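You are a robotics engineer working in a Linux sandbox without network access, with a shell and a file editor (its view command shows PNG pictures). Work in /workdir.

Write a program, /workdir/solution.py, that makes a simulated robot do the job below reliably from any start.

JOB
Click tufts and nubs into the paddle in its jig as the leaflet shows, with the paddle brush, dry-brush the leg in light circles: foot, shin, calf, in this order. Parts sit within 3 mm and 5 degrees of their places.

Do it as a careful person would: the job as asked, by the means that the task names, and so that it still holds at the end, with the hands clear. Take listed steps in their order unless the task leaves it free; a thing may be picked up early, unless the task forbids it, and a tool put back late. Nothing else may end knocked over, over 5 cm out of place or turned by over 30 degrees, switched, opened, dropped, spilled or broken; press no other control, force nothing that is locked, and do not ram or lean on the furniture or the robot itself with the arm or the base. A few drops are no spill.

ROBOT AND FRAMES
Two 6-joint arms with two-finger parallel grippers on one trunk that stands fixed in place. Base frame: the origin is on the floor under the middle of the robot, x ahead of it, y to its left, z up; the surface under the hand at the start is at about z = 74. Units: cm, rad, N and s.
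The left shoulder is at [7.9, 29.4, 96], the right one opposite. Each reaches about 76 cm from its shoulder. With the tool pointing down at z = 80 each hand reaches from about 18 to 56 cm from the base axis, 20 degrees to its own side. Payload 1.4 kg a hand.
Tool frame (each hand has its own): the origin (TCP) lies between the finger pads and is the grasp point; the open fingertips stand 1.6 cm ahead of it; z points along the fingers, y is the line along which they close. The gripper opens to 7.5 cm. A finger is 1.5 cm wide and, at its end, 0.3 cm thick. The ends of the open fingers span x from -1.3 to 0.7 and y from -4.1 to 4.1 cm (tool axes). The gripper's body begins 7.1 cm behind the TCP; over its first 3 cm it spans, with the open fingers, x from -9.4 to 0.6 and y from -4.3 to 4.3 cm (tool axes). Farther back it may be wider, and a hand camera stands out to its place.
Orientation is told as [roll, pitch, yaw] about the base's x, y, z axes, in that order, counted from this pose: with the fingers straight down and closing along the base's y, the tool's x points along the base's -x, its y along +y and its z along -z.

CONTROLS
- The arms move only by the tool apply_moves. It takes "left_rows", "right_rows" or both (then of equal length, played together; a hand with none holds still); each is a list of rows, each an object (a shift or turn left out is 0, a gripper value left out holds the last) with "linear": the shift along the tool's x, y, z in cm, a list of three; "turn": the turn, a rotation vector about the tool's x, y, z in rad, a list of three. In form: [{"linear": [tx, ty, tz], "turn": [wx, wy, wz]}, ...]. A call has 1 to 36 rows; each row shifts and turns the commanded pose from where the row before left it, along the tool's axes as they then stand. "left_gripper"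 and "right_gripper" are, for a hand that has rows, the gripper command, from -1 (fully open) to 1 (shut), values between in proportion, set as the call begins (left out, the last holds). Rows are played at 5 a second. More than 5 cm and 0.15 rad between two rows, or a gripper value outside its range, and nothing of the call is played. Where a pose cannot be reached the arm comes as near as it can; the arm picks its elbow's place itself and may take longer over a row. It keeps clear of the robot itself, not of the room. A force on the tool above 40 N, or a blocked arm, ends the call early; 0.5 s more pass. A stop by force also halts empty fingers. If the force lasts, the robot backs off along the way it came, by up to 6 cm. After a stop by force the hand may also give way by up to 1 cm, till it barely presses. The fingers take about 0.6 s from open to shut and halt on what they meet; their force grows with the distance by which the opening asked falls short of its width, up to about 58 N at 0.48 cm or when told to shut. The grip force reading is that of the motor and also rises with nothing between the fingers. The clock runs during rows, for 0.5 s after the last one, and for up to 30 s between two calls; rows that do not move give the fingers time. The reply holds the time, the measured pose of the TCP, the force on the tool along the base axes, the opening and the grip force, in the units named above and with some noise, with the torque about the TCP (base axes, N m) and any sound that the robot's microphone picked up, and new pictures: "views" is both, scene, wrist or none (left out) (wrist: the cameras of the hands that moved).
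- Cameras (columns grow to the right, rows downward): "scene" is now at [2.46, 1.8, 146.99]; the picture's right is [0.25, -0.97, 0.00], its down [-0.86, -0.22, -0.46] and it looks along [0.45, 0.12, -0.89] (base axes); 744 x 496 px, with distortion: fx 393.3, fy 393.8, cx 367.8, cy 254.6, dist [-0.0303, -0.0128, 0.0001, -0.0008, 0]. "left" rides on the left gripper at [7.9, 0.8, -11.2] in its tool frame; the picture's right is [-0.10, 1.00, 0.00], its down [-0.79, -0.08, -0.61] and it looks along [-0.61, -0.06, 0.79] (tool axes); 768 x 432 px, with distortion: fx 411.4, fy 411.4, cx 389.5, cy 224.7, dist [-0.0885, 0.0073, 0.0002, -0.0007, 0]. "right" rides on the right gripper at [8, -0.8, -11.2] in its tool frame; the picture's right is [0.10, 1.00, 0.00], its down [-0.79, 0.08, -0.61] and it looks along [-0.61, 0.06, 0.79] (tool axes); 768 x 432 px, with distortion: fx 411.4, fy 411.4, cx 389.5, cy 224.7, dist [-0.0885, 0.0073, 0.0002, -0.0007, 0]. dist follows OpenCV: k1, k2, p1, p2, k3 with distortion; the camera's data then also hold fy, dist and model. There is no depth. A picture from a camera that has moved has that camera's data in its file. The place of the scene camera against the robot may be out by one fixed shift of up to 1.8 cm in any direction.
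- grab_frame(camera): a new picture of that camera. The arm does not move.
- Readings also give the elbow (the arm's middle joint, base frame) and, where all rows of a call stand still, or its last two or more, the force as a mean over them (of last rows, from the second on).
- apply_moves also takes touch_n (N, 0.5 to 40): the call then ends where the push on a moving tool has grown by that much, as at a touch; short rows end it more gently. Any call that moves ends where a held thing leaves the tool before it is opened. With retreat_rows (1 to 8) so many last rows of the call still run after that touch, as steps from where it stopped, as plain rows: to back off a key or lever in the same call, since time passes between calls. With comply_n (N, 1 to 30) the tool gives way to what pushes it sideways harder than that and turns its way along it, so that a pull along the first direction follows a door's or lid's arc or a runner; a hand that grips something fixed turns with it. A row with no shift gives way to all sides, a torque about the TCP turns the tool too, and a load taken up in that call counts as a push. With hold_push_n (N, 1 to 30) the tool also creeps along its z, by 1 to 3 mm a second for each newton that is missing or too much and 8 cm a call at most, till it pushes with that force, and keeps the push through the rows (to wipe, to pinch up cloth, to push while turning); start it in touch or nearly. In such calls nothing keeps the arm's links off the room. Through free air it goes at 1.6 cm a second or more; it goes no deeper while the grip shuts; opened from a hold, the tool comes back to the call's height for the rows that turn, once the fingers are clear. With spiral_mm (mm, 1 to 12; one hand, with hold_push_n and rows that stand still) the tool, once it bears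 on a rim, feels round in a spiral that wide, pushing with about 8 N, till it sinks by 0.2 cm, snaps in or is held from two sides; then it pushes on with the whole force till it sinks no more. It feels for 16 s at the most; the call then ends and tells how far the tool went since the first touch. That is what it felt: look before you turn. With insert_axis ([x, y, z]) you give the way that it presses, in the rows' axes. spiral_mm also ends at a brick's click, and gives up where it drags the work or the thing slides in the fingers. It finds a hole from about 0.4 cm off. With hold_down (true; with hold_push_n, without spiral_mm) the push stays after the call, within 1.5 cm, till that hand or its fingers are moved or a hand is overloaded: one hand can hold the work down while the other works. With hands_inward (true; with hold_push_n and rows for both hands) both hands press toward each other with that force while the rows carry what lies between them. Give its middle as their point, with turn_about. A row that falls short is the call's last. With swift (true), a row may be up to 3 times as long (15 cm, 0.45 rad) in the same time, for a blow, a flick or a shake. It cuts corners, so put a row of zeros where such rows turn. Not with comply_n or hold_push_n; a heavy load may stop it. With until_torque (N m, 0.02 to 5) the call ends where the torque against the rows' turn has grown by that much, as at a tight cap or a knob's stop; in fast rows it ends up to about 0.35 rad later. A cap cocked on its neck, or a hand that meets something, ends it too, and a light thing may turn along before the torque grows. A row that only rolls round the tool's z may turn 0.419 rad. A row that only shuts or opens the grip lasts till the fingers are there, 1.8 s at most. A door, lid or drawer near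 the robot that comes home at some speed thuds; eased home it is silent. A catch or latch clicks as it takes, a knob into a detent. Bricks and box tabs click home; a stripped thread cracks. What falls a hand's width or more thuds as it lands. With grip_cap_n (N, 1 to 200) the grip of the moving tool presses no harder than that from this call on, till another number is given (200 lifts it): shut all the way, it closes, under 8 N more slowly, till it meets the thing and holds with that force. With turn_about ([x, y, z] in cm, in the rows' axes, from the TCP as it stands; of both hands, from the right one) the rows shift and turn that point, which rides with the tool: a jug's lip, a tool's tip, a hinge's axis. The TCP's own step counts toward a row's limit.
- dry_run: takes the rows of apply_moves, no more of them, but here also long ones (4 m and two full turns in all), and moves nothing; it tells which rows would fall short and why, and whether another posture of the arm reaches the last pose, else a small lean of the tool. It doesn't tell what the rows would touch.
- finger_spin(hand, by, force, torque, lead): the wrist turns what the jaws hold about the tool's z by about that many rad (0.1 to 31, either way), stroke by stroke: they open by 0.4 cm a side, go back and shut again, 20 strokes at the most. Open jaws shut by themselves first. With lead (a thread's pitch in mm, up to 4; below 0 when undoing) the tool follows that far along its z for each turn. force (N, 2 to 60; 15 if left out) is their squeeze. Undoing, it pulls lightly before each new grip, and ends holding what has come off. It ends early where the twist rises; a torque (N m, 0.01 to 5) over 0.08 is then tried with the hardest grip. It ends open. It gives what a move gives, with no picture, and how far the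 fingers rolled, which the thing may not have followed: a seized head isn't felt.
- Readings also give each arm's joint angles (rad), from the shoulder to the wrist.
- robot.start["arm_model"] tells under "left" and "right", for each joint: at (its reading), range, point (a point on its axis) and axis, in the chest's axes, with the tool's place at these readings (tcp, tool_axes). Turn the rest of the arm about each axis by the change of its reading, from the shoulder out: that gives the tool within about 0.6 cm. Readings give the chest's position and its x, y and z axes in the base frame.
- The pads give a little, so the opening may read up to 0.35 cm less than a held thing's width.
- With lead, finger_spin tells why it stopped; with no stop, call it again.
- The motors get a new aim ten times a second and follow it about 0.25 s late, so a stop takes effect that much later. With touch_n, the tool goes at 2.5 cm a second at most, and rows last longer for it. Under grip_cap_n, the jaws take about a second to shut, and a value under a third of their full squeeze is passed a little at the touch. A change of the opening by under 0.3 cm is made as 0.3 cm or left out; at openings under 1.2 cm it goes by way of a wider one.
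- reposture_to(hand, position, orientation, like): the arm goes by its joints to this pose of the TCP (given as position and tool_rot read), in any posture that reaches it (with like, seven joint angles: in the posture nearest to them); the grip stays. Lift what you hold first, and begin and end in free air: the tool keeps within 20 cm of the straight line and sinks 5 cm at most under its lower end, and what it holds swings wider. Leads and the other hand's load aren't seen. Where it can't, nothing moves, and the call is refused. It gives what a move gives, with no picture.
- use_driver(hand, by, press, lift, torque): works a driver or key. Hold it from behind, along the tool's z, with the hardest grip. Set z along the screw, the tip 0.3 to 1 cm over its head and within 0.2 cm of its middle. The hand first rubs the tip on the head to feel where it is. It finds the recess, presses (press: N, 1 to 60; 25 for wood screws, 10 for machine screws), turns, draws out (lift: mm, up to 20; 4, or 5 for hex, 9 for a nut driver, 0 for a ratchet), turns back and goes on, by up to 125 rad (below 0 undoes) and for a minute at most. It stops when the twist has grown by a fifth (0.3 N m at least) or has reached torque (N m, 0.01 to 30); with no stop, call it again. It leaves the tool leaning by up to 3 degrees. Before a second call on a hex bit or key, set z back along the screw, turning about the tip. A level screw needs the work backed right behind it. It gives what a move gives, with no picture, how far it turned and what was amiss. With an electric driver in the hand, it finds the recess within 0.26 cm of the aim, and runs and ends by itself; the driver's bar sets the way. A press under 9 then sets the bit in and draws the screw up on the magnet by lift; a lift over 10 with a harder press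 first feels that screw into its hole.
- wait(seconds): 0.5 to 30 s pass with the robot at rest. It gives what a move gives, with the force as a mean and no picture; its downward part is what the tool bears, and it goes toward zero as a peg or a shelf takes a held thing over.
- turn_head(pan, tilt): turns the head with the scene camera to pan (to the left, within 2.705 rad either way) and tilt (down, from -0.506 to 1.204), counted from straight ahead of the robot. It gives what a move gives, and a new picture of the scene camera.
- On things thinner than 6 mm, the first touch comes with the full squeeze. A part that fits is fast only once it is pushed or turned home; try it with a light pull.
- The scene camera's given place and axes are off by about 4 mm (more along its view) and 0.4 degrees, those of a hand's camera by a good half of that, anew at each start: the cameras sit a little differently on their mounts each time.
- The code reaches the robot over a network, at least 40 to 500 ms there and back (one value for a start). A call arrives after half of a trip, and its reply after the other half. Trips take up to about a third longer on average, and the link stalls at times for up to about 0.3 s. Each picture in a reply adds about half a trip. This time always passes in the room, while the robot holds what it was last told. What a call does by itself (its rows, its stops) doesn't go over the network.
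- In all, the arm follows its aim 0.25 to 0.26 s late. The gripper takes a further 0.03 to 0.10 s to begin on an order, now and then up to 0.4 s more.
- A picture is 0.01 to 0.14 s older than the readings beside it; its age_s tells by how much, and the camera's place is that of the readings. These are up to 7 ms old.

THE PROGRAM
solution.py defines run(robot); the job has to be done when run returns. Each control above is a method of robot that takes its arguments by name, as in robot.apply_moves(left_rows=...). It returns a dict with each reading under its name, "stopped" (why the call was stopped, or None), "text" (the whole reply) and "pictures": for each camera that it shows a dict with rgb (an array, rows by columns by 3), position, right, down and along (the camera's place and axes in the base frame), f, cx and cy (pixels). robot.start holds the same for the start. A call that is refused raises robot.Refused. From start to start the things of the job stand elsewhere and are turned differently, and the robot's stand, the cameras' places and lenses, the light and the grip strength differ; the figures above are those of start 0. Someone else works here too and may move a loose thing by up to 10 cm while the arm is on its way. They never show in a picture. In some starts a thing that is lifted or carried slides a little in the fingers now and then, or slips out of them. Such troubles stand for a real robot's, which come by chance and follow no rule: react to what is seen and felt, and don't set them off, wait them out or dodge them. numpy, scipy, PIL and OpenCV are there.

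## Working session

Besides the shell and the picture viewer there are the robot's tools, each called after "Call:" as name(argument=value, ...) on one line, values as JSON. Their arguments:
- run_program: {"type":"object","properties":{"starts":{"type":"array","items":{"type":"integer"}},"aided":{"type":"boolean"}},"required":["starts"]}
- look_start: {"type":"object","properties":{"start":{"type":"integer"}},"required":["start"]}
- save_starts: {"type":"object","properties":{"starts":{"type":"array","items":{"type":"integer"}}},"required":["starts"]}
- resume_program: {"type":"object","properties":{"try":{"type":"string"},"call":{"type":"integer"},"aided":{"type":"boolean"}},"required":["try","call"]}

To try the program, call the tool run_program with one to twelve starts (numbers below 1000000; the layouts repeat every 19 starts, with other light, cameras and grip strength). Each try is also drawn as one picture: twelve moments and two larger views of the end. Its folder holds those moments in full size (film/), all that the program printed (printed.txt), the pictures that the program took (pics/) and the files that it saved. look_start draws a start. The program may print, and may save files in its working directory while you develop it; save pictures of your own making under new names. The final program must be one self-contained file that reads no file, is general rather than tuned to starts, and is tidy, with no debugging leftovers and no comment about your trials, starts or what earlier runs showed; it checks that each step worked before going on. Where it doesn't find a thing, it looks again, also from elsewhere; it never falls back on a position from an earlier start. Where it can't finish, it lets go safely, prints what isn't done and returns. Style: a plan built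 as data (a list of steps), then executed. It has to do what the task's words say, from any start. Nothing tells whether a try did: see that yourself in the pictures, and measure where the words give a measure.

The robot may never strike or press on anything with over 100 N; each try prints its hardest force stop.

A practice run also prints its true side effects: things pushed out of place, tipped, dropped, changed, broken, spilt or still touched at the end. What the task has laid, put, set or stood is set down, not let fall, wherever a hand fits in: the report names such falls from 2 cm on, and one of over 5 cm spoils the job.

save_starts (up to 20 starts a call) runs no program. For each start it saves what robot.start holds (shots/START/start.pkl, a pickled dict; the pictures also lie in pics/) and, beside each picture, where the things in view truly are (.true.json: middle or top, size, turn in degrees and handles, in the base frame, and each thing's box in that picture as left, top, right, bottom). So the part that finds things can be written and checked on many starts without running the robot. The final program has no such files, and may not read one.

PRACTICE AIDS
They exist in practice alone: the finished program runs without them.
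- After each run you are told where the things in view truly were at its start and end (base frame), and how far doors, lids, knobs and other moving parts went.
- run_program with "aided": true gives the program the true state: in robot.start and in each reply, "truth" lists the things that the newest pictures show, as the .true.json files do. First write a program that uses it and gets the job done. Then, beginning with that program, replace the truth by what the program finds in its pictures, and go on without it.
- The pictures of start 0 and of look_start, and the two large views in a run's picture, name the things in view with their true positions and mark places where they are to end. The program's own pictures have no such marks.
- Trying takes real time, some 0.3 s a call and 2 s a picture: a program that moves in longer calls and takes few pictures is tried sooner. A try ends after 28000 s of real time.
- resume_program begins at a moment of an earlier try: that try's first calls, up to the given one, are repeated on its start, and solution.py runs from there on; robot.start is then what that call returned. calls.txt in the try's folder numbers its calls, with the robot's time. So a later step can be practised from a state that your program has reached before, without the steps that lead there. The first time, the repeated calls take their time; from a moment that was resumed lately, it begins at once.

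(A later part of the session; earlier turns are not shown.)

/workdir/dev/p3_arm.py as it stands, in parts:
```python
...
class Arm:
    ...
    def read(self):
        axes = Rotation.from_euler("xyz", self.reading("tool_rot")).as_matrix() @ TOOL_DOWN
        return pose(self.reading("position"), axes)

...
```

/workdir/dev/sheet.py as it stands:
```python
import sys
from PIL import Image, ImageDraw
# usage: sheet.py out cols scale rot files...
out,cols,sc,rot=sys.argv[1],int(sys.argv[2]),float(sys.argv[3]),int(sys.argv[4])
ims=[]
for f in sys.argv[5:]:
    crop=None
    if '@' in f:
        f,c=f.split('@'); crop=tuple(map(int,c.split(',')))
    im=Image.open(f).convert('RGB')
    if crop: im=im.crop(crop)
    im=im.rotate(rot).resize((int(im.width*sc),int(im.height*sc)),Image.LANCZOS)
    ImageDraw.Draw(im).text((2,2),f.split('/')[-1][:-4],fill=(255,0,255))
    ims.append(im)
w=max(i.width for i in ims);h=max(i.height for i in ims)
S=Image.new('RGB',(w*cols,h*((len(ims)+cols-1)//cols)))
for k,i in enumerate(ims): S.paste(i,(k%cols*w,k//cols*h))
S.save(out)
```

Call:
run_program(starts=[4,2,1,17,8,12,15,22], aided=true)

```text
start 4: the program ran to its end; ended at 206 s after 121 calls; force stops 0; side effects: bb dark2 is still touched; picture: runs/008_start4/film.png
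truly, at the start (base frame, cm): massage nub middle [32.0, -7.2, 77.2], turned -90.0 degrees; massage nub middle [39.5, -12.7, 77.2], turned -90.0 degrees; massage nub middle [47.0, 3.8, 77.2], turned -90.0 degrees; pale bristle tuft middle [32.0, 3.8, 77.5], turned -90.0 degrees; dark bristle tuft middle [39.5, -1.7, 77.5], turned -90.0 degrees; pale bristle tuft middle [47.0, -12.7, 77.5], turned -90.0 degrees; dark bristle tuft middle [32.0, -12.7, 77.5], turned -90.0 degrees; pale bristle tuft middle [39.5, -7.2, 77.5], turned -90.0 degrees; dark bristle tuft middle [47.0, -7.2, 77.5], turned -90.0 degrees; pale bristle tuft middle [47.0, -1.7, 77.5], turned -90.0 degrees; dark bristle tuft middle [32.0, -1.7, 77.5], turned -90.0 degrees; pale bristle tuft middle [39.5, 3.8, 77.5], turned -90.0 degrees; paddle brush middle [39.3, 15.3, 77.4], turned -90.0 degrees; practice leg middle [39.5, 44.3, 77.3], turned -90.0 degrees; brush work board middle [39.5, 23.8, 75.7], turned -90.0 degrees; purple face cloth middle [30.2, -36.6, 76.8], its own corners [[32.5, -25.3, 74.3], [36.1, -37.0, 74.5], [26.8, -48.0, 74.3], [36.6, -34.8, 78.6]], 21% lying open
truly, at the end (base frame, cm): massage nub middle [48.8, 15.4, 78.8], turned -54.0 degrees; massage nub middle [46.6, 15.4, 78.8], turned -43.0 degrees; massage nub middle [44.4, 15.4, 78.8], turned -57.0 degrees; pale bristle tuft middle [51.5, 15.5, 79.1], turned -62.0 degrees; dark bristle tuft middle [45.5, 12.9, 79.1], turned -69.0 degrees; pale bristle tuft middle [47.0, -12.7, 77.5], turned -90.0 degrees; dark bristle tuft middle [50.1, 17.3, 79.1], turned -68.0 degrees; pale bristle tuft middle [39.5, -7.2, 77.5], turned -90.0 degrees; dark bristle tuft middle [45.0, 18.1, 80.1], turned -65.0 degrees; pale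 bristle tuft middle [47.0, -1.7, 77.5], turned -90.0 degrees; dark bristle tuft middle [50.2, 13.6, 79.1], turned -17.0 degrees; pale bristle tuft middle [39.5, 3.8, 77.5], turned -90.0 degrees; paddle brush middle [39.6, 15.3, 77.4], turned -89.0 degrees; practice leg middle [39.5, 44.3, 77.3], turned -90.0 degrees; brush work board middle [39.5, 23.8, 75.7], turned -90.0 degrees; purple face cloth middle [30.2, -36.6, 76.8], its own corners [[32.5, -25.3, 74.3], [36.1, -37.0, 74.5], [26.8, -48.0, 74.3], [36.6, -34.8, 78.6]], 21% lying open
Could not click a dark part into the third left hole: the peg doesn't find its hole.
Not done: click a dark part into the third left hole; click a pale part into the second right hole; click a pale part into the second left hole; click a pale part into the fourth right hole; click a pale part into the fourth left hole.

start 2: the program ran to its end; ended at 47 s after 28 calls; force stops 1, the hardest at 40 N; side effects: bb nub2 is still touched; picture: runs/008_start2/film.png
truly, at the start (base frame, cm): massage nub middle [42.0, -17.2, 77.2], turned -90.0 degrees; massage nub middle [49.5, -22.7, 77.2], turned -90.0 degrees; massage nub middle [57.0, -6.2, 77.2], turned -90.0 degrees; pale bristle tuft middle [42.0, -6.2, 77.5], turned -90.0 degrees; dark bristle tuft middle [49.5, -11.7, 77.5], turned -90.0 degrees; pale bristle tuft middle [57.0, -22.7, 77.5], turned -90.0 degrees; dark bristle tuft middle [42.0, -22.7, 77.5], turned -90.0 degrees; pale bristle tuft middle [49.5, -17.2, 77.5], turned -90.0 degrees; dark bristle tuft middle [57.0, -17.2, 77.5], turned -90.0 degrees; pale bristle tuft middle [57.0, -11.7, 77.5], turned -90.0 degrees; dark bristle tuft middle [42.0, -11.7, 77.5], turned -90.0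 degrees; pale bristle tuft middle [49.5, -6.2, 77.5], turned -90.0 degrees; paddle brush middle [49.3, 5.3, 77.4], turned -90.0 degrees; practice leg middle [49.5, 34.3, 77.3], turned -90.0 degrees; purple face cloth middle [40.3, -46.5, 76.8], its own corners [[42.5, -35.3, 74.3], [46.1, -47.0, 74.5], [36.8, -57.9, 74.3], [46.6, -44.8, 78.6]], 21% lying open; brush work board middle [49.5, 13.8, 75.7], turned -90.0 degrees
truly, at the end (base frame, cm): massage nub middle [41.2, -16.5, 77.2], turned -90.0 degrees; massage nub middle [48.6, -22.0, 77.2], turned -89.0 degrees; massage nub middle [57.8, 6.0, 79.5], turned -80.0 degrees; pale bristle tuft middle [41.3, -5.5, 77.5], turned -90.0 degrees; dark bristle tuft middle [48.8, -11.0, 77.5], turned -90.0 degrees; pale bristle tuft middle [56.1, -22.1, 77.5], turned -91.0 degrees; dark bristle tuft middle [41.2, -22.0, 77.5], turned -90.0 degrees; pale bristle tuft middle [48.7, -16.5, 77.5], turned -90.0 degrees; dark bristle tuft middle [56.2, -16.6, 77.5], turned -90.0 degrees; pale bristle tuft middle [56.2, -11.1, 77.5], turned -91.0 degrees; dark bristle tuft middle [41.3, -11.0, 77.5], turned -90.0 degrees; pale bristle tuft middle [48.8, -5.6, 77.5], turned -91.0 degrees; paddle brush middle [48.6, 5.9, 77.4], turned -90.0 degrees; practice leg middle [49.2, 34.9, 77.3], turned -91.0 degrees; brush work board middle [48.9, 14.5, 75.7], turned -91.0 degrees; leaflet middle [79.0, 11.6, 87.3], turned -95.0 degrees
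Could not click a nub part into the middle far hole: the peg doesn't find its hole.
Not done: click a nub part into the middle far hole; click a nub part into the middle hole; click a nub part into the middle near hole; click a pale part into the tip hole; click a dark part into the first right hole; click a dark part into the first left hole; click a dark part into the third right hole; click a dark part into the third left hole; click a pale part into the second right hole; click a pale part into the second left hole; click a pale part into the fourth right hole; click a pale part into the fourth left hole.

start 1: the program ran to its end; ended at 343 s after 164 calls; force stops 0; side effects: none; picture: runs/008_start1/film.png
truly, at the start (base frame, cm): massage nub middle [42.0, -2.2, 77.2], turned -90.0 degrees; massage nub middle [49.5, -7.7, 77.2], turned -90.0 degrees; massage nub middle [57.0, 8.8, 77.2], turned -90.0 degrees; pale bristle tuft middle [42.0, 8.8, 77.5], turned -90.0 degrees; dark bristle tuft middle [49.5, 3.3, 77.5], turned -90.0 degrees; pale bristle tuft middle [57.0, -7.7, 77.5], turned -90.0 degrees; dark bristle tuft middle [42.0, -7.7, 77.5], turned -90.0 degrees; pale bristle tuft middle [49.5, -2.2, 77.5], turned -90.0 degrees; dark bristle tuft middle [57.0, -2.2, 77.5], turned -90.0 degrees; pale bristle tuft middle [57.0, 3.3, 77.5], turned -90.0 degrees; dark bristle tuft middle [42.0, 3.3, 77.5], turned -90.0 degrees; pale bristle tuft middle [49.5, 8.8, 77.5], turned -90.0 degrees; paddle brush middle [49.3, 20.3, 77.4], turned -90.0 degrees; practice leg middle [49.5, 49.3, 77.3], turned -90.0 degrees; brush work board middle [49.5, 28.8, 75.7], turned -90.0 degrees; purple face cloth middle [40.2, -31.6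, 76.8], its own corners [[42.5, -20.3, 74.3], [46.1, -32.0, 74.5], [36.8, -43.0, 74.3], [46.6, -29.8, 78.6]], 21% lying open
truly, at the end (base frame, cm): massage nub middle [59.1, 20.3, 78.8], turned -58.0 degrees; massage nub middle [54.7, 20.2, 78.8], turned -59.0 degrees; massage nub middle [56.9, 20.3, 78.8], turned -70.0 degrees; pale bristle tuft middle [58.2, 17.8, 79.1], turned -50.0 degrees; dark bristle tuft middle [55.7, 22.8, 79.1], turned -67.0 degrees; pale bristle tuft middle [53.5, 21.9, 79.1], turned -75.0 degrees; dark bristle tuft middle [55.8, 17.8, 79.1], turned -58.0 degrees; pale bristle tuft middle [53.6, 18.5, 79.1], turned -38.0 degrees; dark bristle tuft middle [60.4, 18.5, 79.1], turned -27.0 degrees; pale bristle tuft middle [61.8, 20.4, 79.2], turned -70.0 degrees; dark bristle tuft middle [60.4, 22.2, 79.1], turned -90.0 degrees; pale bristle tuft middle [58.1, 22.8, 79.1], turned -72.0 degrees; paddle brush middle [49.8, 20.2, 77.4], turned -89.0 degrees; practice leg middle [49.5, 49.3, 77.3], turned -90.0 degrees; brush work board middle [49.5, 28.8, 75.7], turned -90.0 degrees; rose soap pack middle [37.5, -54.5, 75.4], turned -87.0 degrees
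NO CLICK
NO CLICK
Done.

start 17: the program ran to its end; ended at 211 s after 120 calls; force stops 0; side effects: bb dark0 is still touched; picture: runs/008_start17/film.png
truly, at the start (base frame, cm): massage nub middle [37.0, -12.2, 77.2], turned -90.0 degrees; massage nub middle [44.5, -17.7, 77.2], turned -90.0 degrees; massage nub middle [52.0, -1.2, 77.2], turned -90.0 degrees; pale bristle tuft middle [37.0, -1.2, 77.5], turned -90.0 degrees; dark bristle tuft middle [44.5, -6.7, 77.5], turned -90.0 degrees; pale bristle tuft middle [52.0, -17.7, 77.5], turned -90.0 degrees; dark bristle tuft middle [37.0, -17.7, 77.5], turned -90.0 degrees; pale bristle tuft middle [44.5, -12.2, 77.5], turned -90.0 degrees; dark bristle tuft middle [52.0, -12.2, 77.5], turned -90.0 degrees; pale bristle tuft middle [52.0, -6.7, 77.5], turned -90.0 degrees; dark bristle tuft middle [37.0, -6.7, 77.5], turned -90.0 degrees; pale bristle tuft middle [44.5, -1.2, 77.5], turned -90.0 degrees; paddle brush middle [44.3, 10.3, 77.4], turned -90.0 degrees; practice leg middle [41.1, 39.1, 77.3], turned -78.0 degrees; brush work board middle [44.5, 18.8, 75.7], turned -90.0 degrees; purple face cloth middle [35.3, -41.5, 76.8], its own corners [[37.5, -30.3, 74.3], [41.1, -42.0, 74.5], [31.8, -53.0, 74.3], [41.6, -39.8, 78.6]], 21% lying open
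truly, at the end (base frame, cm): massage nub middle [54.0, 10.3, 78.8], turned -58.0 degrees; massage nub middle [49.6, 10.2, 78.8], turned -63.0 degrees; massage nub middle [51.8, 10.3, 78.8], turned -64.0 degrees; pale bristle tuft middle [37.0, -1.2, 77.5], turned -90.0 degrees; dark bristle tuft middle [50.6, 12.7, 79.8], turned -67.0 degrees; pale bristle tuft middle [52.0, -17.7, 77.5], turned -90.0 degrees; dark bristle tuft middle [55.3, 12.2, 79.1], turned -67.0 degrees; pale bristle tuft middle [44.5, -12.2, 77.5], turned -90.0 degrees; dark bristle tuft middle [50.8, 7.8, 79.1], turned -71.0 degrees; pale bristle tuft middle [56.7, 10.4, 79.1], turned -71.0 degrees; dark bristle tuft middle [55.4, 8.5, 79.1], turned -63.0 degrees; pale bristle tuft middle [44.5, -1.2, 77.5], turned -90.0 degrees; paddle brush middle [44.8, 10.1, 77.4], turned -89.0 degrees; practice leg middle [41.1, 39.1, 77.3], turned -78.0 degrees; brush work board middle [44.5, 18.8, 75.7], turned -90.0 degrees; purple face cloth middle [35.3, -41.5, 76.8], its own corners [[37.5, -30.3, 74.3], [41.1, -42.0, 74.5], [31.8, -53.0, 74.3], [41.6, -39.8, 78.6]], 21% lying open
Could not click a dark part into the third left hole: the peg doesn't find its hole.
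Not done: click a dark part into the third left hole; click a pale part into the second right hole; click a pale part into the second left hole; click a pale part into the fourth right hole; click a pale part into the fourth left hole.

start 8: the program ran to its end; ended at 267 s after 147 calls; force stops 0; side effects: none; picture: runs/008_start8/film.png
truly, at the start (base frame, cm): massage nub middle [37.0, 2.8, 77.2], turned -90.0 degrees; massage nub middle [44.5, -2.7, 77.2], turned -90.0 degrees; massage nub middle [52.0, 13.8, 77.2], turned -90.0 degrees; pale bristle tuft middle [37.0, 13.8, 77.5], turned -90.0 degrees; dark bristle tuft middle [44.5, 8.3, 77.5], turned -90.0 degrees; pale bristle tuft middle [52.0, -2.7, 77.5], turned -90.0 degrees; dark bristle tuft middle [37.0, -2.7, 77.5], turned -90.0 degrees; pale bristle tuft middle [44.5, 2.8, 77.5], turned -90.0 degrees; dark bristle tuft middle [52.0, 2.8, 77.5], turned -90.0 degrees; pale bristle tuft middle [52.0, 8.3, 77.5], turned -90.0 degrees; dark bristle tuft middle [37.0, 8.3, 77.5], turned -90.0 degrees; pale bristle tuft middle [44.5, 13.8, 77.5], turned -90.0 degrees; paddle brush middle [44.3, 25.3, 77.4], turned -90.0 degrees; practice leg middle [44.5, 54.3, 77.3], turned -90.0 degrees; rose soap pack middle [32.5, -49.5, 75.4], turned -87.0 degrees; brush work board middle [44.5, 33.8, 75.7], turned -90.0 degrees
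truly, at the end (base frame, cm): massage nub middle [54.0, 25.3, 78.8], turned -55.0 degrees; massage nub middle [51.8, 25.3, 78.8], turned -55.0 degrees; massage nub middle [49.6, 25.3, 78.8], turned -76.0 degrees; pale bristle tuft middle [56.7, 25.3, 79.1], turned -67.0 degrees; dark bristle tuft middle [50.7, 22.8, 79.1], turned -76.0 degrees; pale bristle tuft middle [48.5, 27.0, 79.1], turned -65.0 degrees; dark bristle tuft middle [55.3, 27.2, 79.1], turned -83.0 degrees; pale bristle tuft middle [53.1, 27.8, 79.1], turned -57.0 degrees; dark bristle tuft middle [50.7, 27.8, 79.1], turned -70.0 degrees; pale bristle tuft middle [48.5, 23.5, 79.1], turned -52.0 degrees; dark bristle tuft middle [55.4, 23.5, 79.1], turned -21.0 degrees; pale bristle tuft middle [53.1, 22.8, 79.1], turned -62.0 degrees; paddle brush middle [44.8, 25.2, 77.4], turned -89.0 degrees; practice leg middle [44.5, 54.3, 77.3], turned -90.0 degrees; brush work board middle [44.5, 33.8, 75.7], turned -90.0 degrees; rose soap pack middle [32.5, -49.5, 75.4], turned -87.0 degrees
Done.

start 12: the program ran to its end; ended at 190 s after 107 calls; force stops 0; side effects: bb dark2 is still touched; picture: runs/008_start12/film.png
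truly, at the start (base frame, cm): massage nub middle [32.0, -7.2, 77.2], turned -90.0 degrees; massage nub middle [39.5, -12.7, 77.2], turned -90.0 degrees; massage nub middle [47.0, 3.8, 77.2], turned -90.0 degrees; pale bristle tuft middle [32.0, 3.8, 77.5], turned -90.0 degrees; dark bristle tuft middle [39.5, -1.7, 77.5], turned -90.0 degrees; pale bristle tuft middle [47.0, -12.7, 77.5], turned -90.0 degrees; dark bristle tuft middle [32.0, -12.7, 77.5], turned -90.0 degrees; pale bristle tuft middle [39.5, -7.2, 77.5], turned -90.0 degrees; dark bristle tuft middle [47.0, -7.2, 77.5], turned -90.0 degrees; pale bristle tuft middle [47.0, -1.7, 77.5], turned -90.0 degrees; dark bristle tuft middle [32.0, -1.7, 77.5], turned -90.0 degrees; pale bristle tuft middle [39.5, 3.8, 77.5], turned -90.0 degrees; paddle brush middle [39.3, 15.3, 77.4], turned -90.0 degrees; practice leg middle [34.5, 43.7, 77.3], turned -85.0 degrees; brush work board middle [39.5, 23.8, 75.7], turned -90.0 degrees; purple face cloth middle [30.3, -36.5, 76.8], its own corners [[32.5, -25.3, 74.3], [36.1, -37.0, 74.5], [26.8, -48.0, 74.3], [36.6, -34.8, 78.6]], 21% lying open
truly, at the end (base frame, cm): massage nub middle [49.0, 15.3, 78.8], turned -63.0 degrees; massage nub middle [44.7, 16.0, 78.8], turned -56.0 degrees; massage nub middle [46.9, 15.7, 78.8], turned -73.0 degrees; pale bristle tuft middle [51.7, 14.9, 79.1], turned -73.0 degrees; dark bristle tuft middle [45.4, 13.4, 79.1], turned -78.0 degrees; pale bristle tuft middle [47.0, -12.7, 77.5], turned -90.0 degrees; dark bristle tuft middle [50.7, 16.9, 79.1], turned -80.0 degrees; pale bristle tuft middle [39.5, -7.2, 77.5], turned -90.0 degrees; dark bristle tuft middle [46.1, 17.9, 83.8], turned -65.0 degrees; pale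 bristle tuft middle [47.0, -1.7, 77.5], turned -90.0 degrees; dark bristle tuft middle [50.1, 13.3, 79.2], turned -35.0 degrees; pale bristle tuft middle [39.5, 3.8, 77.5], turned -90.0 degrees; paddle brush middle [39.9, 16.8, 77.4], turned -99.0 degrees; practice leg middle [34.5, 43.7, 77.3], turned -85.0 degrees; brush work board middle [39.5, 23.8, 75.7], turned -90.0 degrees; purple face cloth middle [30.3, -36.5, 76.8], its own corners [[32.5, -25.3, 74.3], [36.1, -37.0, 74.5], [26.8, -48.0, 74.3], [36.6, -34.8, 78.6]], 21% lying open
NO CLICK
Could not click a dark part into the third left hole: the hand camera doesn't find the board.
Not done: click a dark part into the third left hole; click a pale part into the second right hole; click a pale part into the second left hole; click a pale part into the fourth right hole; click a pale part into the fourth left hole.

start 15: the program ran to its end; ended at 66 s after 36 calls; force stops 1, the hardest at 83 N; side effects: none; picture: runs/008_start15/film.png
truly, at the start (base frame, cm): massage nub middle [37.0, -7.2, 77.2], turned -90.0 degrees; massage nub middle [44.5, -12.7, 77.2], turned -90.0 degrees; massage nub middle [52.0, 3.8, 77.2], turned -90.0 degrees; pale bristle tuft middle [37.0, 3.8, 77.5], turned -90.0 degrees; dark bristle tuft middle [44.5, -1.7, 77.5], turned -90.0 degrees; pale bristle tuft middle [52.0, -12.7, 77.5], turned -90.0 degrees; dark bristle tuft middle [37.0, -12.7, 77.5], turned -90.0 degrees; pale bristle tuft middle [44.5, -7.2, 77.5], turned -90.0 degrees; dark bristle tuft middle [52.0, -7.2, 77.5], turned -90.0 degrees; pale bristle tuft middle [52.0, -1.7, 77.5], turned -90.0 degrees; dark bristle tuft middle [37.0, -1.7, 77.5], turned -90.0 degrees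; pale bristle tuft middle [44.5, 3.8, 77.5], turned -90.0 degrees; paddle brush middle [44.3, 15.3, 77.4], turned -90.0 degrees; practice leg middle [44.5, 44.3, 77.3], turned -90.0 degrees; brush work board middle [44.5, 23.8, 75.7], turned -90.0 degrees; purple face cloth middle [35.2, -36.6, 76.8], its own corners [[37.5, -25.3, 74.3], [41.1, -37.0, 74.5], [31.8, -48.0, 74.3], [41.6, -34.8, 78.6]], 21% lying open
truly, at the end (base frame, cm): massage nub middle [53.5, 15.4, 78.8], turned -56.0 degrees; massage nub middle [44.5, -12.7, 77.2], turned -90.0 degrees; massage nub middle [51.3, 15.3, 78.8], turned -64.0 degrees; pale bristle tuft middle [37.0, 3.8, 77.5], turned -90.0 degrees; dark bristle tuft middle [44.5, -1.7, 77.5], turned -90.0 degrees; pale bristle tuft middle [52.0, -12.7, 77.5], turned -90.0 degrees; dark bristle tuft middle [37.0, -12.7, 77.5], turned -90.0 degrees; pale bristle tuft middle [44.5, -7.2, 77.5], turned -90.0 degrees; dark bristle tuft middle [52.0, -7.2, 77.5], turned -90.0 degrees; pale bristle tuft middle [52.0, -1.7, 77.5], turned -90.0 degrees; dark bristle tuft middle [37.0, -1.7, 77.5], turned -90.0 degrees; paddle brush middle [44.3, 15.3, 77.4], turned -90.0 degrees; practice leg middle [44.5, 44.3, 77.3], turned -90.0 degrees; purple face cloth middle [35.2, -36.6, 76.8], its own corners [[37.5, -25.3, 74.3], [41.1, -37.0, 74.5], [31.8, -48.0, 74.3], [41.6, -34.8, 78.6]], 21% lying open; rose soap pack middle [32.5, -59.5, 75.4], turned -87.0 degrees; hair oil box middle [41.5, -60.5, 75.7], turned -94.0 degrees
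Could not click a nub part into the middle near hole: the hand camera doesn't find the board.
Not done: click a nub part into the middle near hole; click a pale part into the tip hole; click a dark part into the first right hole; click a dark part into the first left hole; click a dark part into the third right hole; click a dark part into the third left hole; click a pale part into the second right hole; click a pale part into the second left hole; click a pale part into the fourth right hole; click a pale part into the fourth left hole.

start 22: the program ran to its end; ended at 61 s after 31 calls; force stops 0; side effects: bb nub2 is still touched; picture: runs/008_start22/film.png
truly, at the start (base frame, cm): massage nub middle [32.0, -7.2, 77.2], turned -90.0 degrees; massage nub middle [39.5, -12.7, 77.2], turned -90.0 degrees; massage nub middle [47.0, 3.8, 77.2], turned -90.0 degrees; pale bristle tuft middle [32.0, 3.8, 77.5], turned -90.0 degrees; dark bristle tuft middle [39.5, -1.7, 77.5], turned -90.0 degrees; pale bristle tuft middle [47.0, -12.7, 77.5], turned -90.0 degrees; dark bristle tuft middle [32.0, -12.7, 77.5], turned -90.0 degrees; pale bristle tuft middle [39.5, -7.2, 77.5], turned -90.0 degrees; dark bristle tuft middle [47.0, -7.2, 77.5], turned -90.0 degrees; pale bristle tuft middle [47.0, -1.7, 77.5], turned -90.0 degrees; dark bristle tuft middle [32.0, -1.7, 77.5], turned -90.0 degrees; pale bristle tuft middle [39.5, 3.8, 77.5], turned -90.0 degrees; paddle brush middle [39.3, 15.3, 77.4], turned -90.0 degrees; practice leg middle [39.5, 44.3, 77.3], turned -90.0 degrees; brush work board middle [39.5, 23.8, 75.7], turned -90.0 degrees; purple face cloth middle [30.3, -36.5, 76.8], its own corners [[32.5, -25.3, 74.3],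 [36.1, -37.0, 74.5], [26.8, -48.0, 74.3], [36.6, -34.8, 78.6]], 21% lying open
truly, at the end (base frame, cm): massage nub middle [48.6, 15.3, 78.8], turned -54.0 degrees; massage nub middle [39.5, -12.7, 77.2], turned -90.0 degrees; massage nub middle [46.3, 15.4, 79.5], turned -63.0 degrees; pale bristle tuft middle [32.0, 3.8, 77.5], turned -90.0 degrees; dark bristle tuft middle [39.5, -1.7, 77.5], turned -90.0 degrees; pale bristle tuft middle [47.0, -12.7, 77.5], turned -90.0 degrees; dark bristle tuft middle [32.0, -12.7, 77.5], turned -90.0 degrees; pale bristle tuft middle [39.5, -7.2, 77.5], turned -90.0 degrees; dark bristle tuft middle [47.0, -7.2, 77.5], turned -90.0 degrees; pale bristle tuft middle [47.0, -1.7, 77.5], turned -90.0 degrees; dark bristle tuft middle [32.0, -1.7, 77.5], turned -90.0 degrees; pale bristle tuft middle [39.5, 3.8, 77.5], turned -90.0 degrees; paddle brush middle [39.4, 15.3, 77.4], turned -90.0 degrees; practice leg middle [39.5, 44.3, 77.3], turned -90.0 degrees; brush work board middle [39.5, 23.8, 75.7], turned -90.0 degrees; purple face cloth middle [30.3, -36.5, 76.8], its own corners [[32.5, -25.3, 74.3], [36.1, -37.0, 74.5], [26.8, -48.0, 74.3], [36.6, -34.8, 78.6]], 21% lying open
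Could not click a nub part into the middle hole: the peg doesn't find its hole.
Not done: click a nub part into the middle hole; click a nub part into the middle near hole; click a pale part into the tip hole; click a dark part into the first right hole; click a dark part into the first left hole; click a dark part into the third right hole; click a dark part into the third left hole; click a pale part into the second right hole; click a pale part into the second left hole; click a pale part into the fourth right hole; click a pale part into the fourth left hole.
```

```bash
cd /workdir; sq(){ sed 's/^ *//; s/  */ /g' | tr '\n' ' ' | sed 's/ #/\n#/g; s/ ==/\n==/g' | cut -c1-${1:-330}; echo; }; echo S15; tail -14 runs/008_start15/notes.txt | sq 420;  echo S2; head -62 runs/008_start2/notes.txt | sq
```

```text
S15
INSERTED True
== click a nub part into the middle near hole PICK left nub [-6.80 -28.00 75.90] [-0.86 0.31 1.20 0.10]
#33 p29 t59.2 L11 open 3.65 F[-0.9, 1.1, -1.3]  fix [-1.38 1.65 -1.49] [2.38 1.97 0.18] tip [-8.57 -25.97 77.51] sup 0.84 part nub 1.0 [-0.01 0.02 0.00 0.00 0.00 0.00] paddle [0.06 0.04 0.01] miss [1.83 -2.10 -0.18]
#34 p30 t61.1 L6 open 3.65 F[-5.7, 6.1, 0.6]  fix [-0.32 0.43 0.39] [-0.44 -0.65 -0.19] tip [-6.59 -28.09 77.63] sup 0.85 miss [-0.14 0.02 -0.30]
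#35 p31 t64.8 L4 open 3.59 F[-22.5, 26.0, 16.1] stops so far: 1, the hardest at 83 N | stopped in row 3 (left hand): the force on the tool passed its limit at 83 N (the readings are from after the stop); the commanded pose is now the measured one LOOK FAILED 0.07
#36 p32 t66.2 L2 open 3.65 F[8.1, -8.6, 3.3] stops so far: 1, the hardest at 83 N LOOK FAILED 0.1 

S2
== find the board
#1 p2 t2.7 L10 open 7.50 F[-3.1, -2.2, -0.3] 
#2 p2 t4.5 R6 open 7.50 F[1.4, -2.1, 1.2] 
#3 p3 t5.5 turn_head 
== click a nub part into the middle far hole PICK left nub [0.70 -11.50 75.90] [-0.61 0.55 1.20 0.10]
#4 p4 t9.7 L14 open 7.50 F[-1.3, 0.1, 1.2]  fix [0.17 1.07 -0.07] [-2.58 -0.31 1.16] tip [-0.87 -9.07 82.68] sup 0.92 fix [0.00 0.00 0.00] [0.01 0.01 -0.00] tip [-0.86 -9.07 82.68] sup 0.92
#5 p5 t12.4 L10 open 3.56 F[-5.8, 8.4, 26.0]  fix [-0.34 0.75 -0.41] [0.78 1.28 0.25] tip [-3.72 -7.48 76.87] sup 0.93 fix [-0.00 -0.00 -0.00] [-0.01 0.00 -0.01] tip [-3.72 -7.48 76.87] sup 0.93 part nub 1.0 [-0.02 0.00 -0.00 0.00 0.00 0.00] paddle [0.00 -0.00 -0.01] miss [4.49 -4.07 0.48]
#6 p6 t14.9 L13 open 3.60 F[-3.9, 2.5, 5.0] stops so far: 1, the hardest at 40 N | stopped in row 9 (left hand): the force on the tool passed its limit at 40 N (the readings are from after the stop); the commanded pose is now the measured one fix [-0.01 -0.12 -0.30] [0.15 0.04 0.00] tip [-2.76 -8.44 76.91] sup 0.94 fix [0.00 -0.
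#7 p7 t17.8 L11 open 3.60 F[-5.9, 6.2, 22.5] stops so far: 1, the hardest at 40 N fix [-0.05 0.12 0.15] [-0.01 0.08 -0.18] tip [-1.68 -9.54 76.95] sup 0.92 fix [0.01 -0.00 0.00] [0.01 0.01 -0.04] tip [-1.68 -9.55 76.95] sup 0.92 miss [2.45 -2.00 0.40]
#8 p8 t20.0 L7 open 3.60 F[-8.6, 8.6, 29.9] stops so far: 1, the hardest at 40 N fix [0.08 -0.08 0.42] [-0.18 -0.42 -0.07] tip [0.58 -11.54 76.99] sup 0.85 fix [-0.00 0.00 -0.00] [0.01 0.03 0.01] tip [0.58 -11.54 76.99] sup 0.86 miss [0.19 -0.01 0.36]
#9 p9 t21.1 L2 open 3.60 F[-10.5, 7.0, 29.4] stops so far: 1, the hardest at 40 N fix [0.19 -0.15 0.48] [-0.29 -0.46 0.09] tip [0.90 -11.79 77.00] sup 0.87 fix [0.00 0.00 0.00] [0.00 0.00 -0.02] tip [0.90 -11.79 77.00] sup 0.87 miss [-0.13 0.24 0.35]
#10 p10 t22.4 L2 open 1.18 F[-9.7, 7.0, 28.6] stops so far: 1, the hardest at 40 N fix [-0.03 0.06 -0.25] [0.12 0.06 0.04] tip [1.33 -12.00 77.01] sup 0.84 fix [0.00 -0.00 0.00] [0.01 0.00 -0.00] tip [1.33 -12.00 77.01] sup 0.84 part nub 0.54 [0.01 0.01 0.00 0.70 -0.90 0.00] paddle [0.03 -0.01 0.28] INSERT middle far -0.43
#11 p11 t25.7 L13 open 1.24 F[0.1, 0.0, 1.8] stops so far: 1, the hardest at 40 N fix [0.20 -0.65 -0.77] [0.05 0.88 0.38] tip [2.71 -0.99 80.08] sup 0.93 fix [0.02 -0.04 -0.00] [0.03 -0.10 -0.06] tip [2.73 -1.03 80.07] sup 0.94 part nub 0.7 [-0.02 -0.03 -0.01 -0.32 0.21 0.15] paddle [0.04 -0.04 0.07] miss [0.29 0.65 0.02]
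#12 p12 t27.1 L3 open 1.24 F[-3.4, 2.1, 0.4] stops so far: 1, the hardest at 40 N fix [-0.12 -0.14 -0.03] [0.05 -0.09 -0.13] tip [2.84 -0.49 79.86] sup 0.93 fix [0.01 -0.03 -0.00] [0.02 -0.07 -0.01] tip [2.85 -0.52 79.85] sup 0.94 part nub 0.65 [-0.00 -0.00 0.00 -0.16 0.12 0.01] paddle [0.05 -0.06 -0.04] miss [0.17 0.11 -1.27]
#13 p13 t28.2 L2 open 1.24 F[-5.6, 2.8, 1.6] stops so far: 1, the hardest at 40 N fix [0.01 0.01 0.02] [-0.06 -0.02 -0.01] tip [3.00 -0.29 79.88] sup 0.94 fix [0.00 -0.01 -0.00] [0.01 -0.04 -0.01] tip [3.00 -0.31 79.88] sup 0.94 part nub 0.73 [0.00 0.00 0.00 0.06 0.01 0.02] paddle [0.05 -0.07 -0.11] miss [0.02 -0.12 -1.29]
#14 p14 t29.3 L2 open 1.24 F[-7.1, 3.0, -0.4] stops so far: 1, the hardest at 40 N fix [0.01 0.04 0.01] [0.01 0.01 0.11] tip [3.06 -0.33 79.57] sup 0.94 fix [-0.00 -0.01 -0.00] [0.00 -0.02 0.01] tip [3.06 -0.34 79.56] sup 0.94 part nub 0.71 [-0.00 -0.01 0.00 -0.07 0.08 0.01] paddle [0.04 -0.08 -0.13] miss [-0.04 -0.10 -0.98]
#15 p15 t30.4 L2 open 1.24 F[-5.8, 2.7, 0.7] stops so far: 1, the hardest at 40 N fix [0.07 0.12 0.00] [0.05 0.08 0.12] tip [3.08 -0.34 79.57] sup 0.94 fix [-0.00 -0.00 -0.00] [0.00 -0.01 0.00] tip [3.08 -0.35 79.57] sup 0.95 part nub 0.72 [-0.00 -0.00 0.00 -0.01 0.05 -0.00] paddle [0.04 -0.08 -0.15] miss [-0.06 -0.09 -0.98]
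#16 p16 t32.0 L4 open 1.24 F[-2.8, 0.9, 5.5] stops so far: 1, the hardest at 40 N fix [0.03 -0.00 0.08] [-0.01 -0.17 0.04] tip [3.10 -0.37 79.22] sup 0.95 
```

```bash
cd /workdir && cat > dev/n.py <<'E'
import sys,re
# n.py run_dir [from_call to_call] : compact notes ; option -s summary only
t=open(f'/workdir/runs/{sys.argv[1]}/notes.txt').read()
a,b=(int(sys.argv[2]),int(sys.argv[3])) if len(sys.argv)>3 else (0,9999)
t=re.sub(r'stops so far: \d+, the hardest at \d+ N( \| )?','',t)
blocks=re.split(r'\n(?=  #)',t)
if a<0: a+=len(blocks); b+=len(blocks)
for B in blocks:
    m=re.match(r'  #(\d+)',B)
    if not m or not a<=int(m[1])<=b: continue
    L=[l.strip() for l in B.split('\n')]; fx=[i for i,l in enumerate(L) if l.startswith('fix')]
    if len(fx)>1: L[fx[0]]=L[fx[0]].split(' tip')[0]+' tip'+L[fx[-1]].split(' tip')[1]
    L=[l for i,l in enumerate(L) if i not in fx[1:]]
    s=re.sub(' +',' ',' '.join(L)); s=re.sub(r'(?<![\d])0\.(\d)',r'.\1',s).replace('-.00','0').replace(' .00',' 0').replace('[.00','[0').replace(',','')
    print(s[:int(sys.argv[4]) if len(sys.argv)>4 else 600])
E
python3 dev/n.py 008_start22 19 26; echo; python3 dev/n.py 008_start4 -21 -9; echo; python3 dev/n.py 008_start17 -9 0;  python3 dev/sheet.py v/a.png 4 1 180 $(for s in 22:4 4:4 17:4 12:4; do ls runs/008_start${s%:*}/pics/*left.png | tail -${s#*:} | sed 's/$/@200,10,580,270/'; done)
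```

```text
#19 p17 t39.3 L2 open 3.65 F[-4.0 1.5 1.4] fix [.02 .08 -.01] [-.01 -.08 .01] tip [.83 -11.46 77.13] sup .85 miss [-.04 -.09 .20]
#20 p18 t41.0 L2 open 1.18 F[-5.3 3.5 .9] fix [-.02 .01 .01] [-.10 .10 0] tip [.82 -11.59 77.08] sup .83 part nub .43 [0 .01 0 .03 -.60 0] paddle [.04 .03 .44] INSERT middle -.09
#21 p19 t45.0 L15 open 1.18 F[-4.2 2.0 .3] fix [.17 .01 .20] [-.19 .11 .03] tip [-.01 -.10 81.47] sup .89 part nub .46 [-.01 -.01 -.01 -.10 .11 .03] paddle [.05 .01 -.04] miss [.23 .08 -1.29]
#22 p20 t46.6 L3 open 1.18 F[-2.0 .8 1.8] fix [-.08 -.18 -.04] [-.10 .11 -.04] tip [.21 -.21 80.19] sup .9 part nub .44 [-.02 -.02 -.01 .59 .04 0] paddle [.04 0 -.10] miss [0 .19 -1.51]
#23 p21 t48.0 L2 open 1.18 F[-.4 .6 1.3] fix [-.01 -.01 0] [.08 -.07 .02] tip [.35 -.18 79.85] sup .9 part nub .41 [-.03 -.02 -.02 .99 -.03 -.01] paddle [.04 0 -.10] miss [-.15 .16 -1.17]
#24 p22 t49.4 L2 open 1.18 F[.9 -1.0 .9] fix [.03 0 -.07] [-.08 .03 .04] tip [.25 .05 79.61] sup .9 part nub .37 [-.04 -.04 -.03 .96 -.08 0] paddle [.04 -.01 -.11] miss [-.04 -.08 -.92]
#25 p23 t51.2 L4 open 1.22 F[.0 -.8 3.2] fix [.03 .11 .05] [.07 -.09 .11] tip [.25 .05 79.21] sup .89 part nub .47 [-.04 .01 -.04 .97 -.06 .04] paddle [.04 -.01 -.11] miss [-.04 -.08 -.53]
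#26 p24 t52.8 L3 open 1.25 F[.6 .2 -2.3] fix [-.08 -.06 -.14] [-.06 -.07 .04] tip [.34 0 79.48] sup .9 part nub .57 [-.03 -.01 -.03 .72 -.01 .06] paddle [.09 -.01 -.13] miss [-.05 -.02 -.77]

#101 p87 t175.6 L9 open 3.60 F[-3.1 4.2 -.5] fix [-.52 .40 -.31] [.77 .25 -.10] tip [.03 -21.93 79.94] sup .83 part dark .93 [-.02 .01 0 0 0 0] paddle [.29 .08 .47] miss [.74 -.63 -1.71]
#102 p88 t177.1 L4 open 3.60 F[-6.4 5.8 -.3] fix [-.08 .05 .12] [-.11 -.36 .05] tip [.92 -22.74 78.68] sup .83 miss [-.15 .17 -.45]
#103 p89 t178.2 L2 open 3.60 F[6.3 -6.9 -.6] fix [0 0 -.17] [.04 .20 .07] tip [.41 -22.25 77.47] sup .82 miss [.36 -.31 .76]
#104 p90 t179.5 L3 open 3.60 F[-5.7 5.8 -.5] fix [-.10 .10 .19] [-.01 -.18 -.01] tip [1.04 -22.82 79.01] sup .83 miss [-.27 .26 -.78]
#105 p91 t180.7 L3 open 3.60 F[6.4 -6.1 -.6] fix [.09 -.02 -.19] [.06 .20 .03] tip [.49 -22.31 77.41] sup .81 miss [.28 -.25 .82]
#106 p92 t182.0 L2 open 1.58 F[-5.3 4.5 .1] fix [.06 -.05 .13] [-.12 -.03 0] tip [.55 -22.39 77.97] sup .71 part dark .42 [.12 -.17 0 2.93 2.17 0] paddle [.29 .08 .47] INSERT third left -.32
#107 p93 t185.9 L16 open 1.58 F[-.3 .2 1.5] fix [1.67 -.58 1.11] [-.92 -2.43 .11] tip [.44 2.45 83.61] sup .9 part dark .69 [.15 -.06 .18 -.39 .02 -.01] paddle [.31 .07 .41] miss [-1.98 .37 -2.78]
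#108 p94 t187.9 L6 open 1.58 F[-.5 -.3 2.3] fix [-1.03 .29 -.79] [.49 1.91 -.02] tip [-2.57 3.09 80.03] sup .83 part dark .65 [-.01 -.01 -.01 .09 -.04 -.12] paddle [.29 .09 .53] miss [1.17 -.28 -.63]
#109 p95 t189.4 L3 open 1.58 F[-3.3 1.0 -.2] fix [.01 -.02 -.01] [-.03 -.15 -.03] tip [-1.18 2.66 80.45] sup .86 part dark .81 [.02 -.01 .02 -.08 -.05 -.01] paddle [.30 .09 .47] miss [-.24 .17 -1.07]
#110 p96 t190.6 L2 open 1.58 F[1.1 -1.2 -.7] fix [-.04 -.07 -.06] [.03 .14 -.13] tip [-1.37 2.72 80.34] sup .86 part dark .89 [0 0 0 .04 -.08 -.04] paddle [.30 .09 .46] miss [-.05 .11 -.96]
#111 p97 t191.7 L2 open 1.58 F[3.7 -1.8 -1.4] fix [-.06 -.01 -.06] [-.02 .11 -.11] tip [-1.77 2.86 80.09] sup .85 part dark .61 [-.01 .01 -.01 .29 -.12 -.04] paddle [.28 .10 .57] miss [.36 -.05 -.69]
#112 p98 t192.9 L2 open 1.58 F[-.7 .2 -1.5] fix [.01 -.07 .04] [-.03 -.02 -.12] tip [-1.38 2.75 80.37] sup .85 part dark .89 [.01 -.01 .01 -.16 -.01 -.02] paddle [.30 .09 .44] miss [-.04 .07 -.99]
#113 p99 t194.5 L4 open 1.58 F[-.9 .1 2.4] fix [.06 .04 .08] [-.06 -.15 .09] tip [-1.53 2.80 80.03] sup .84 part dark .84 [-.05 0 -.04 -.41 .22 .03] paddle [.30 .09 .50] miss [.16 .02 -.60]

#112 p96 t200.2 L4 open 1.58 F[-1.0 -.7 2.6] fix [.03 .09 .05] [.01 -.05 .01] tip [-.63 2.46 79.94] sup .83 part dark .87 [0 .02 -.01 .53 -.09 0] paddle [.51 -.04 1.48] miss [.01 -.09 -.52]
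#113 p97 t201.6 L3 open 1.58 F[-.7 .5 -1.0] fix [-.01 .08 -.13] [.09 .08 .16] tip [-.41 2.37 80.30] sup .85 part dark .89 [0 -.02 .01 -.14 .14 -.06] paddle [.52 -.04 1.40] miss [-.21 .03 -.89]
#114 p98 t202.7 L2 open 1.58 F[4.3 -3.0 -1.8] fix [.03 .05 -.05] [0 -.04 .10] tip [-.54 2.42 80.51] sup .85 part dark .96 [0 0 0 -.04 .11 -.04] paddle [.53 -.04 1.39] miss [-.07 -.03 -1.10]
#115 p99 t204.5 L5 open 1.58 F[1.6 -.9 .2] fix [.03 .02 .12] [-.01 -.03 .01] tip [-.77 2.51 80.10] sup .82 part dark .82 [-.02 .02 -.02 .30 -.03 0] paddle [.52 -.04 1.42] miss [.18 -.14 -.68]
#116 p100 t205.9 L3 open 1.58 F[-.6 .9 -.3] fix [-.02 .02 -.05] [-.12 .05 .06] tip [-.46 2.38 80.57] sup .86 part dark .96 [.01 -.02 .02 -.15 .13 -.04] paddle [.52 -.04 1.37] miss [-.16 .02 -1.17]
#117 p101 t207.1 L2 open 1.58 F[2.3 -.8 .1] fix [0 0 0] [.01 -.01 -.03] tip [-.48 2.35 80.58] sup .85 part dark .92 [0 0 0 -.04 .08 -.03] paddle [.52 -.04 1.37] miss [-.14 .04 -1.18]
#118 p102 t208.2 L2 open 1.58 F[4.8 -2.5 -1.2] fix [0 .01 -.06] [.04 .10 -.11] tip [-.88 2.47 80.27] sup .83 part dark .88 [.01 0 .01 .14 -.10 0] paddle [.52 -.04 1.42] miss [.26 -.09 -.88]
#119 p103 t209.4 L2 open 1.58 F[-.9 .8 -.8] fix [.01 -.02 .05] [-.03 -.09 0] tip [-.58 2.34 80.53] sup .85 part dark .95 [-.01 0 -.01 -.07 .10 -.05] paddle [.52 -.04 1.39] miss [-.03 .04 -1.13]
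#120 p104 t211.2 L5 open 1.58 F[-1.4 .3 2.5] fix [.04 0 .09] [-.07 -.12 -.02] tip [-.66 2.36 80.12] sup .84 part dark .91 [0 0 0 .04 0 0] paddle [.52 -.04 1.42] miss [.05 .02 -.72] 
```

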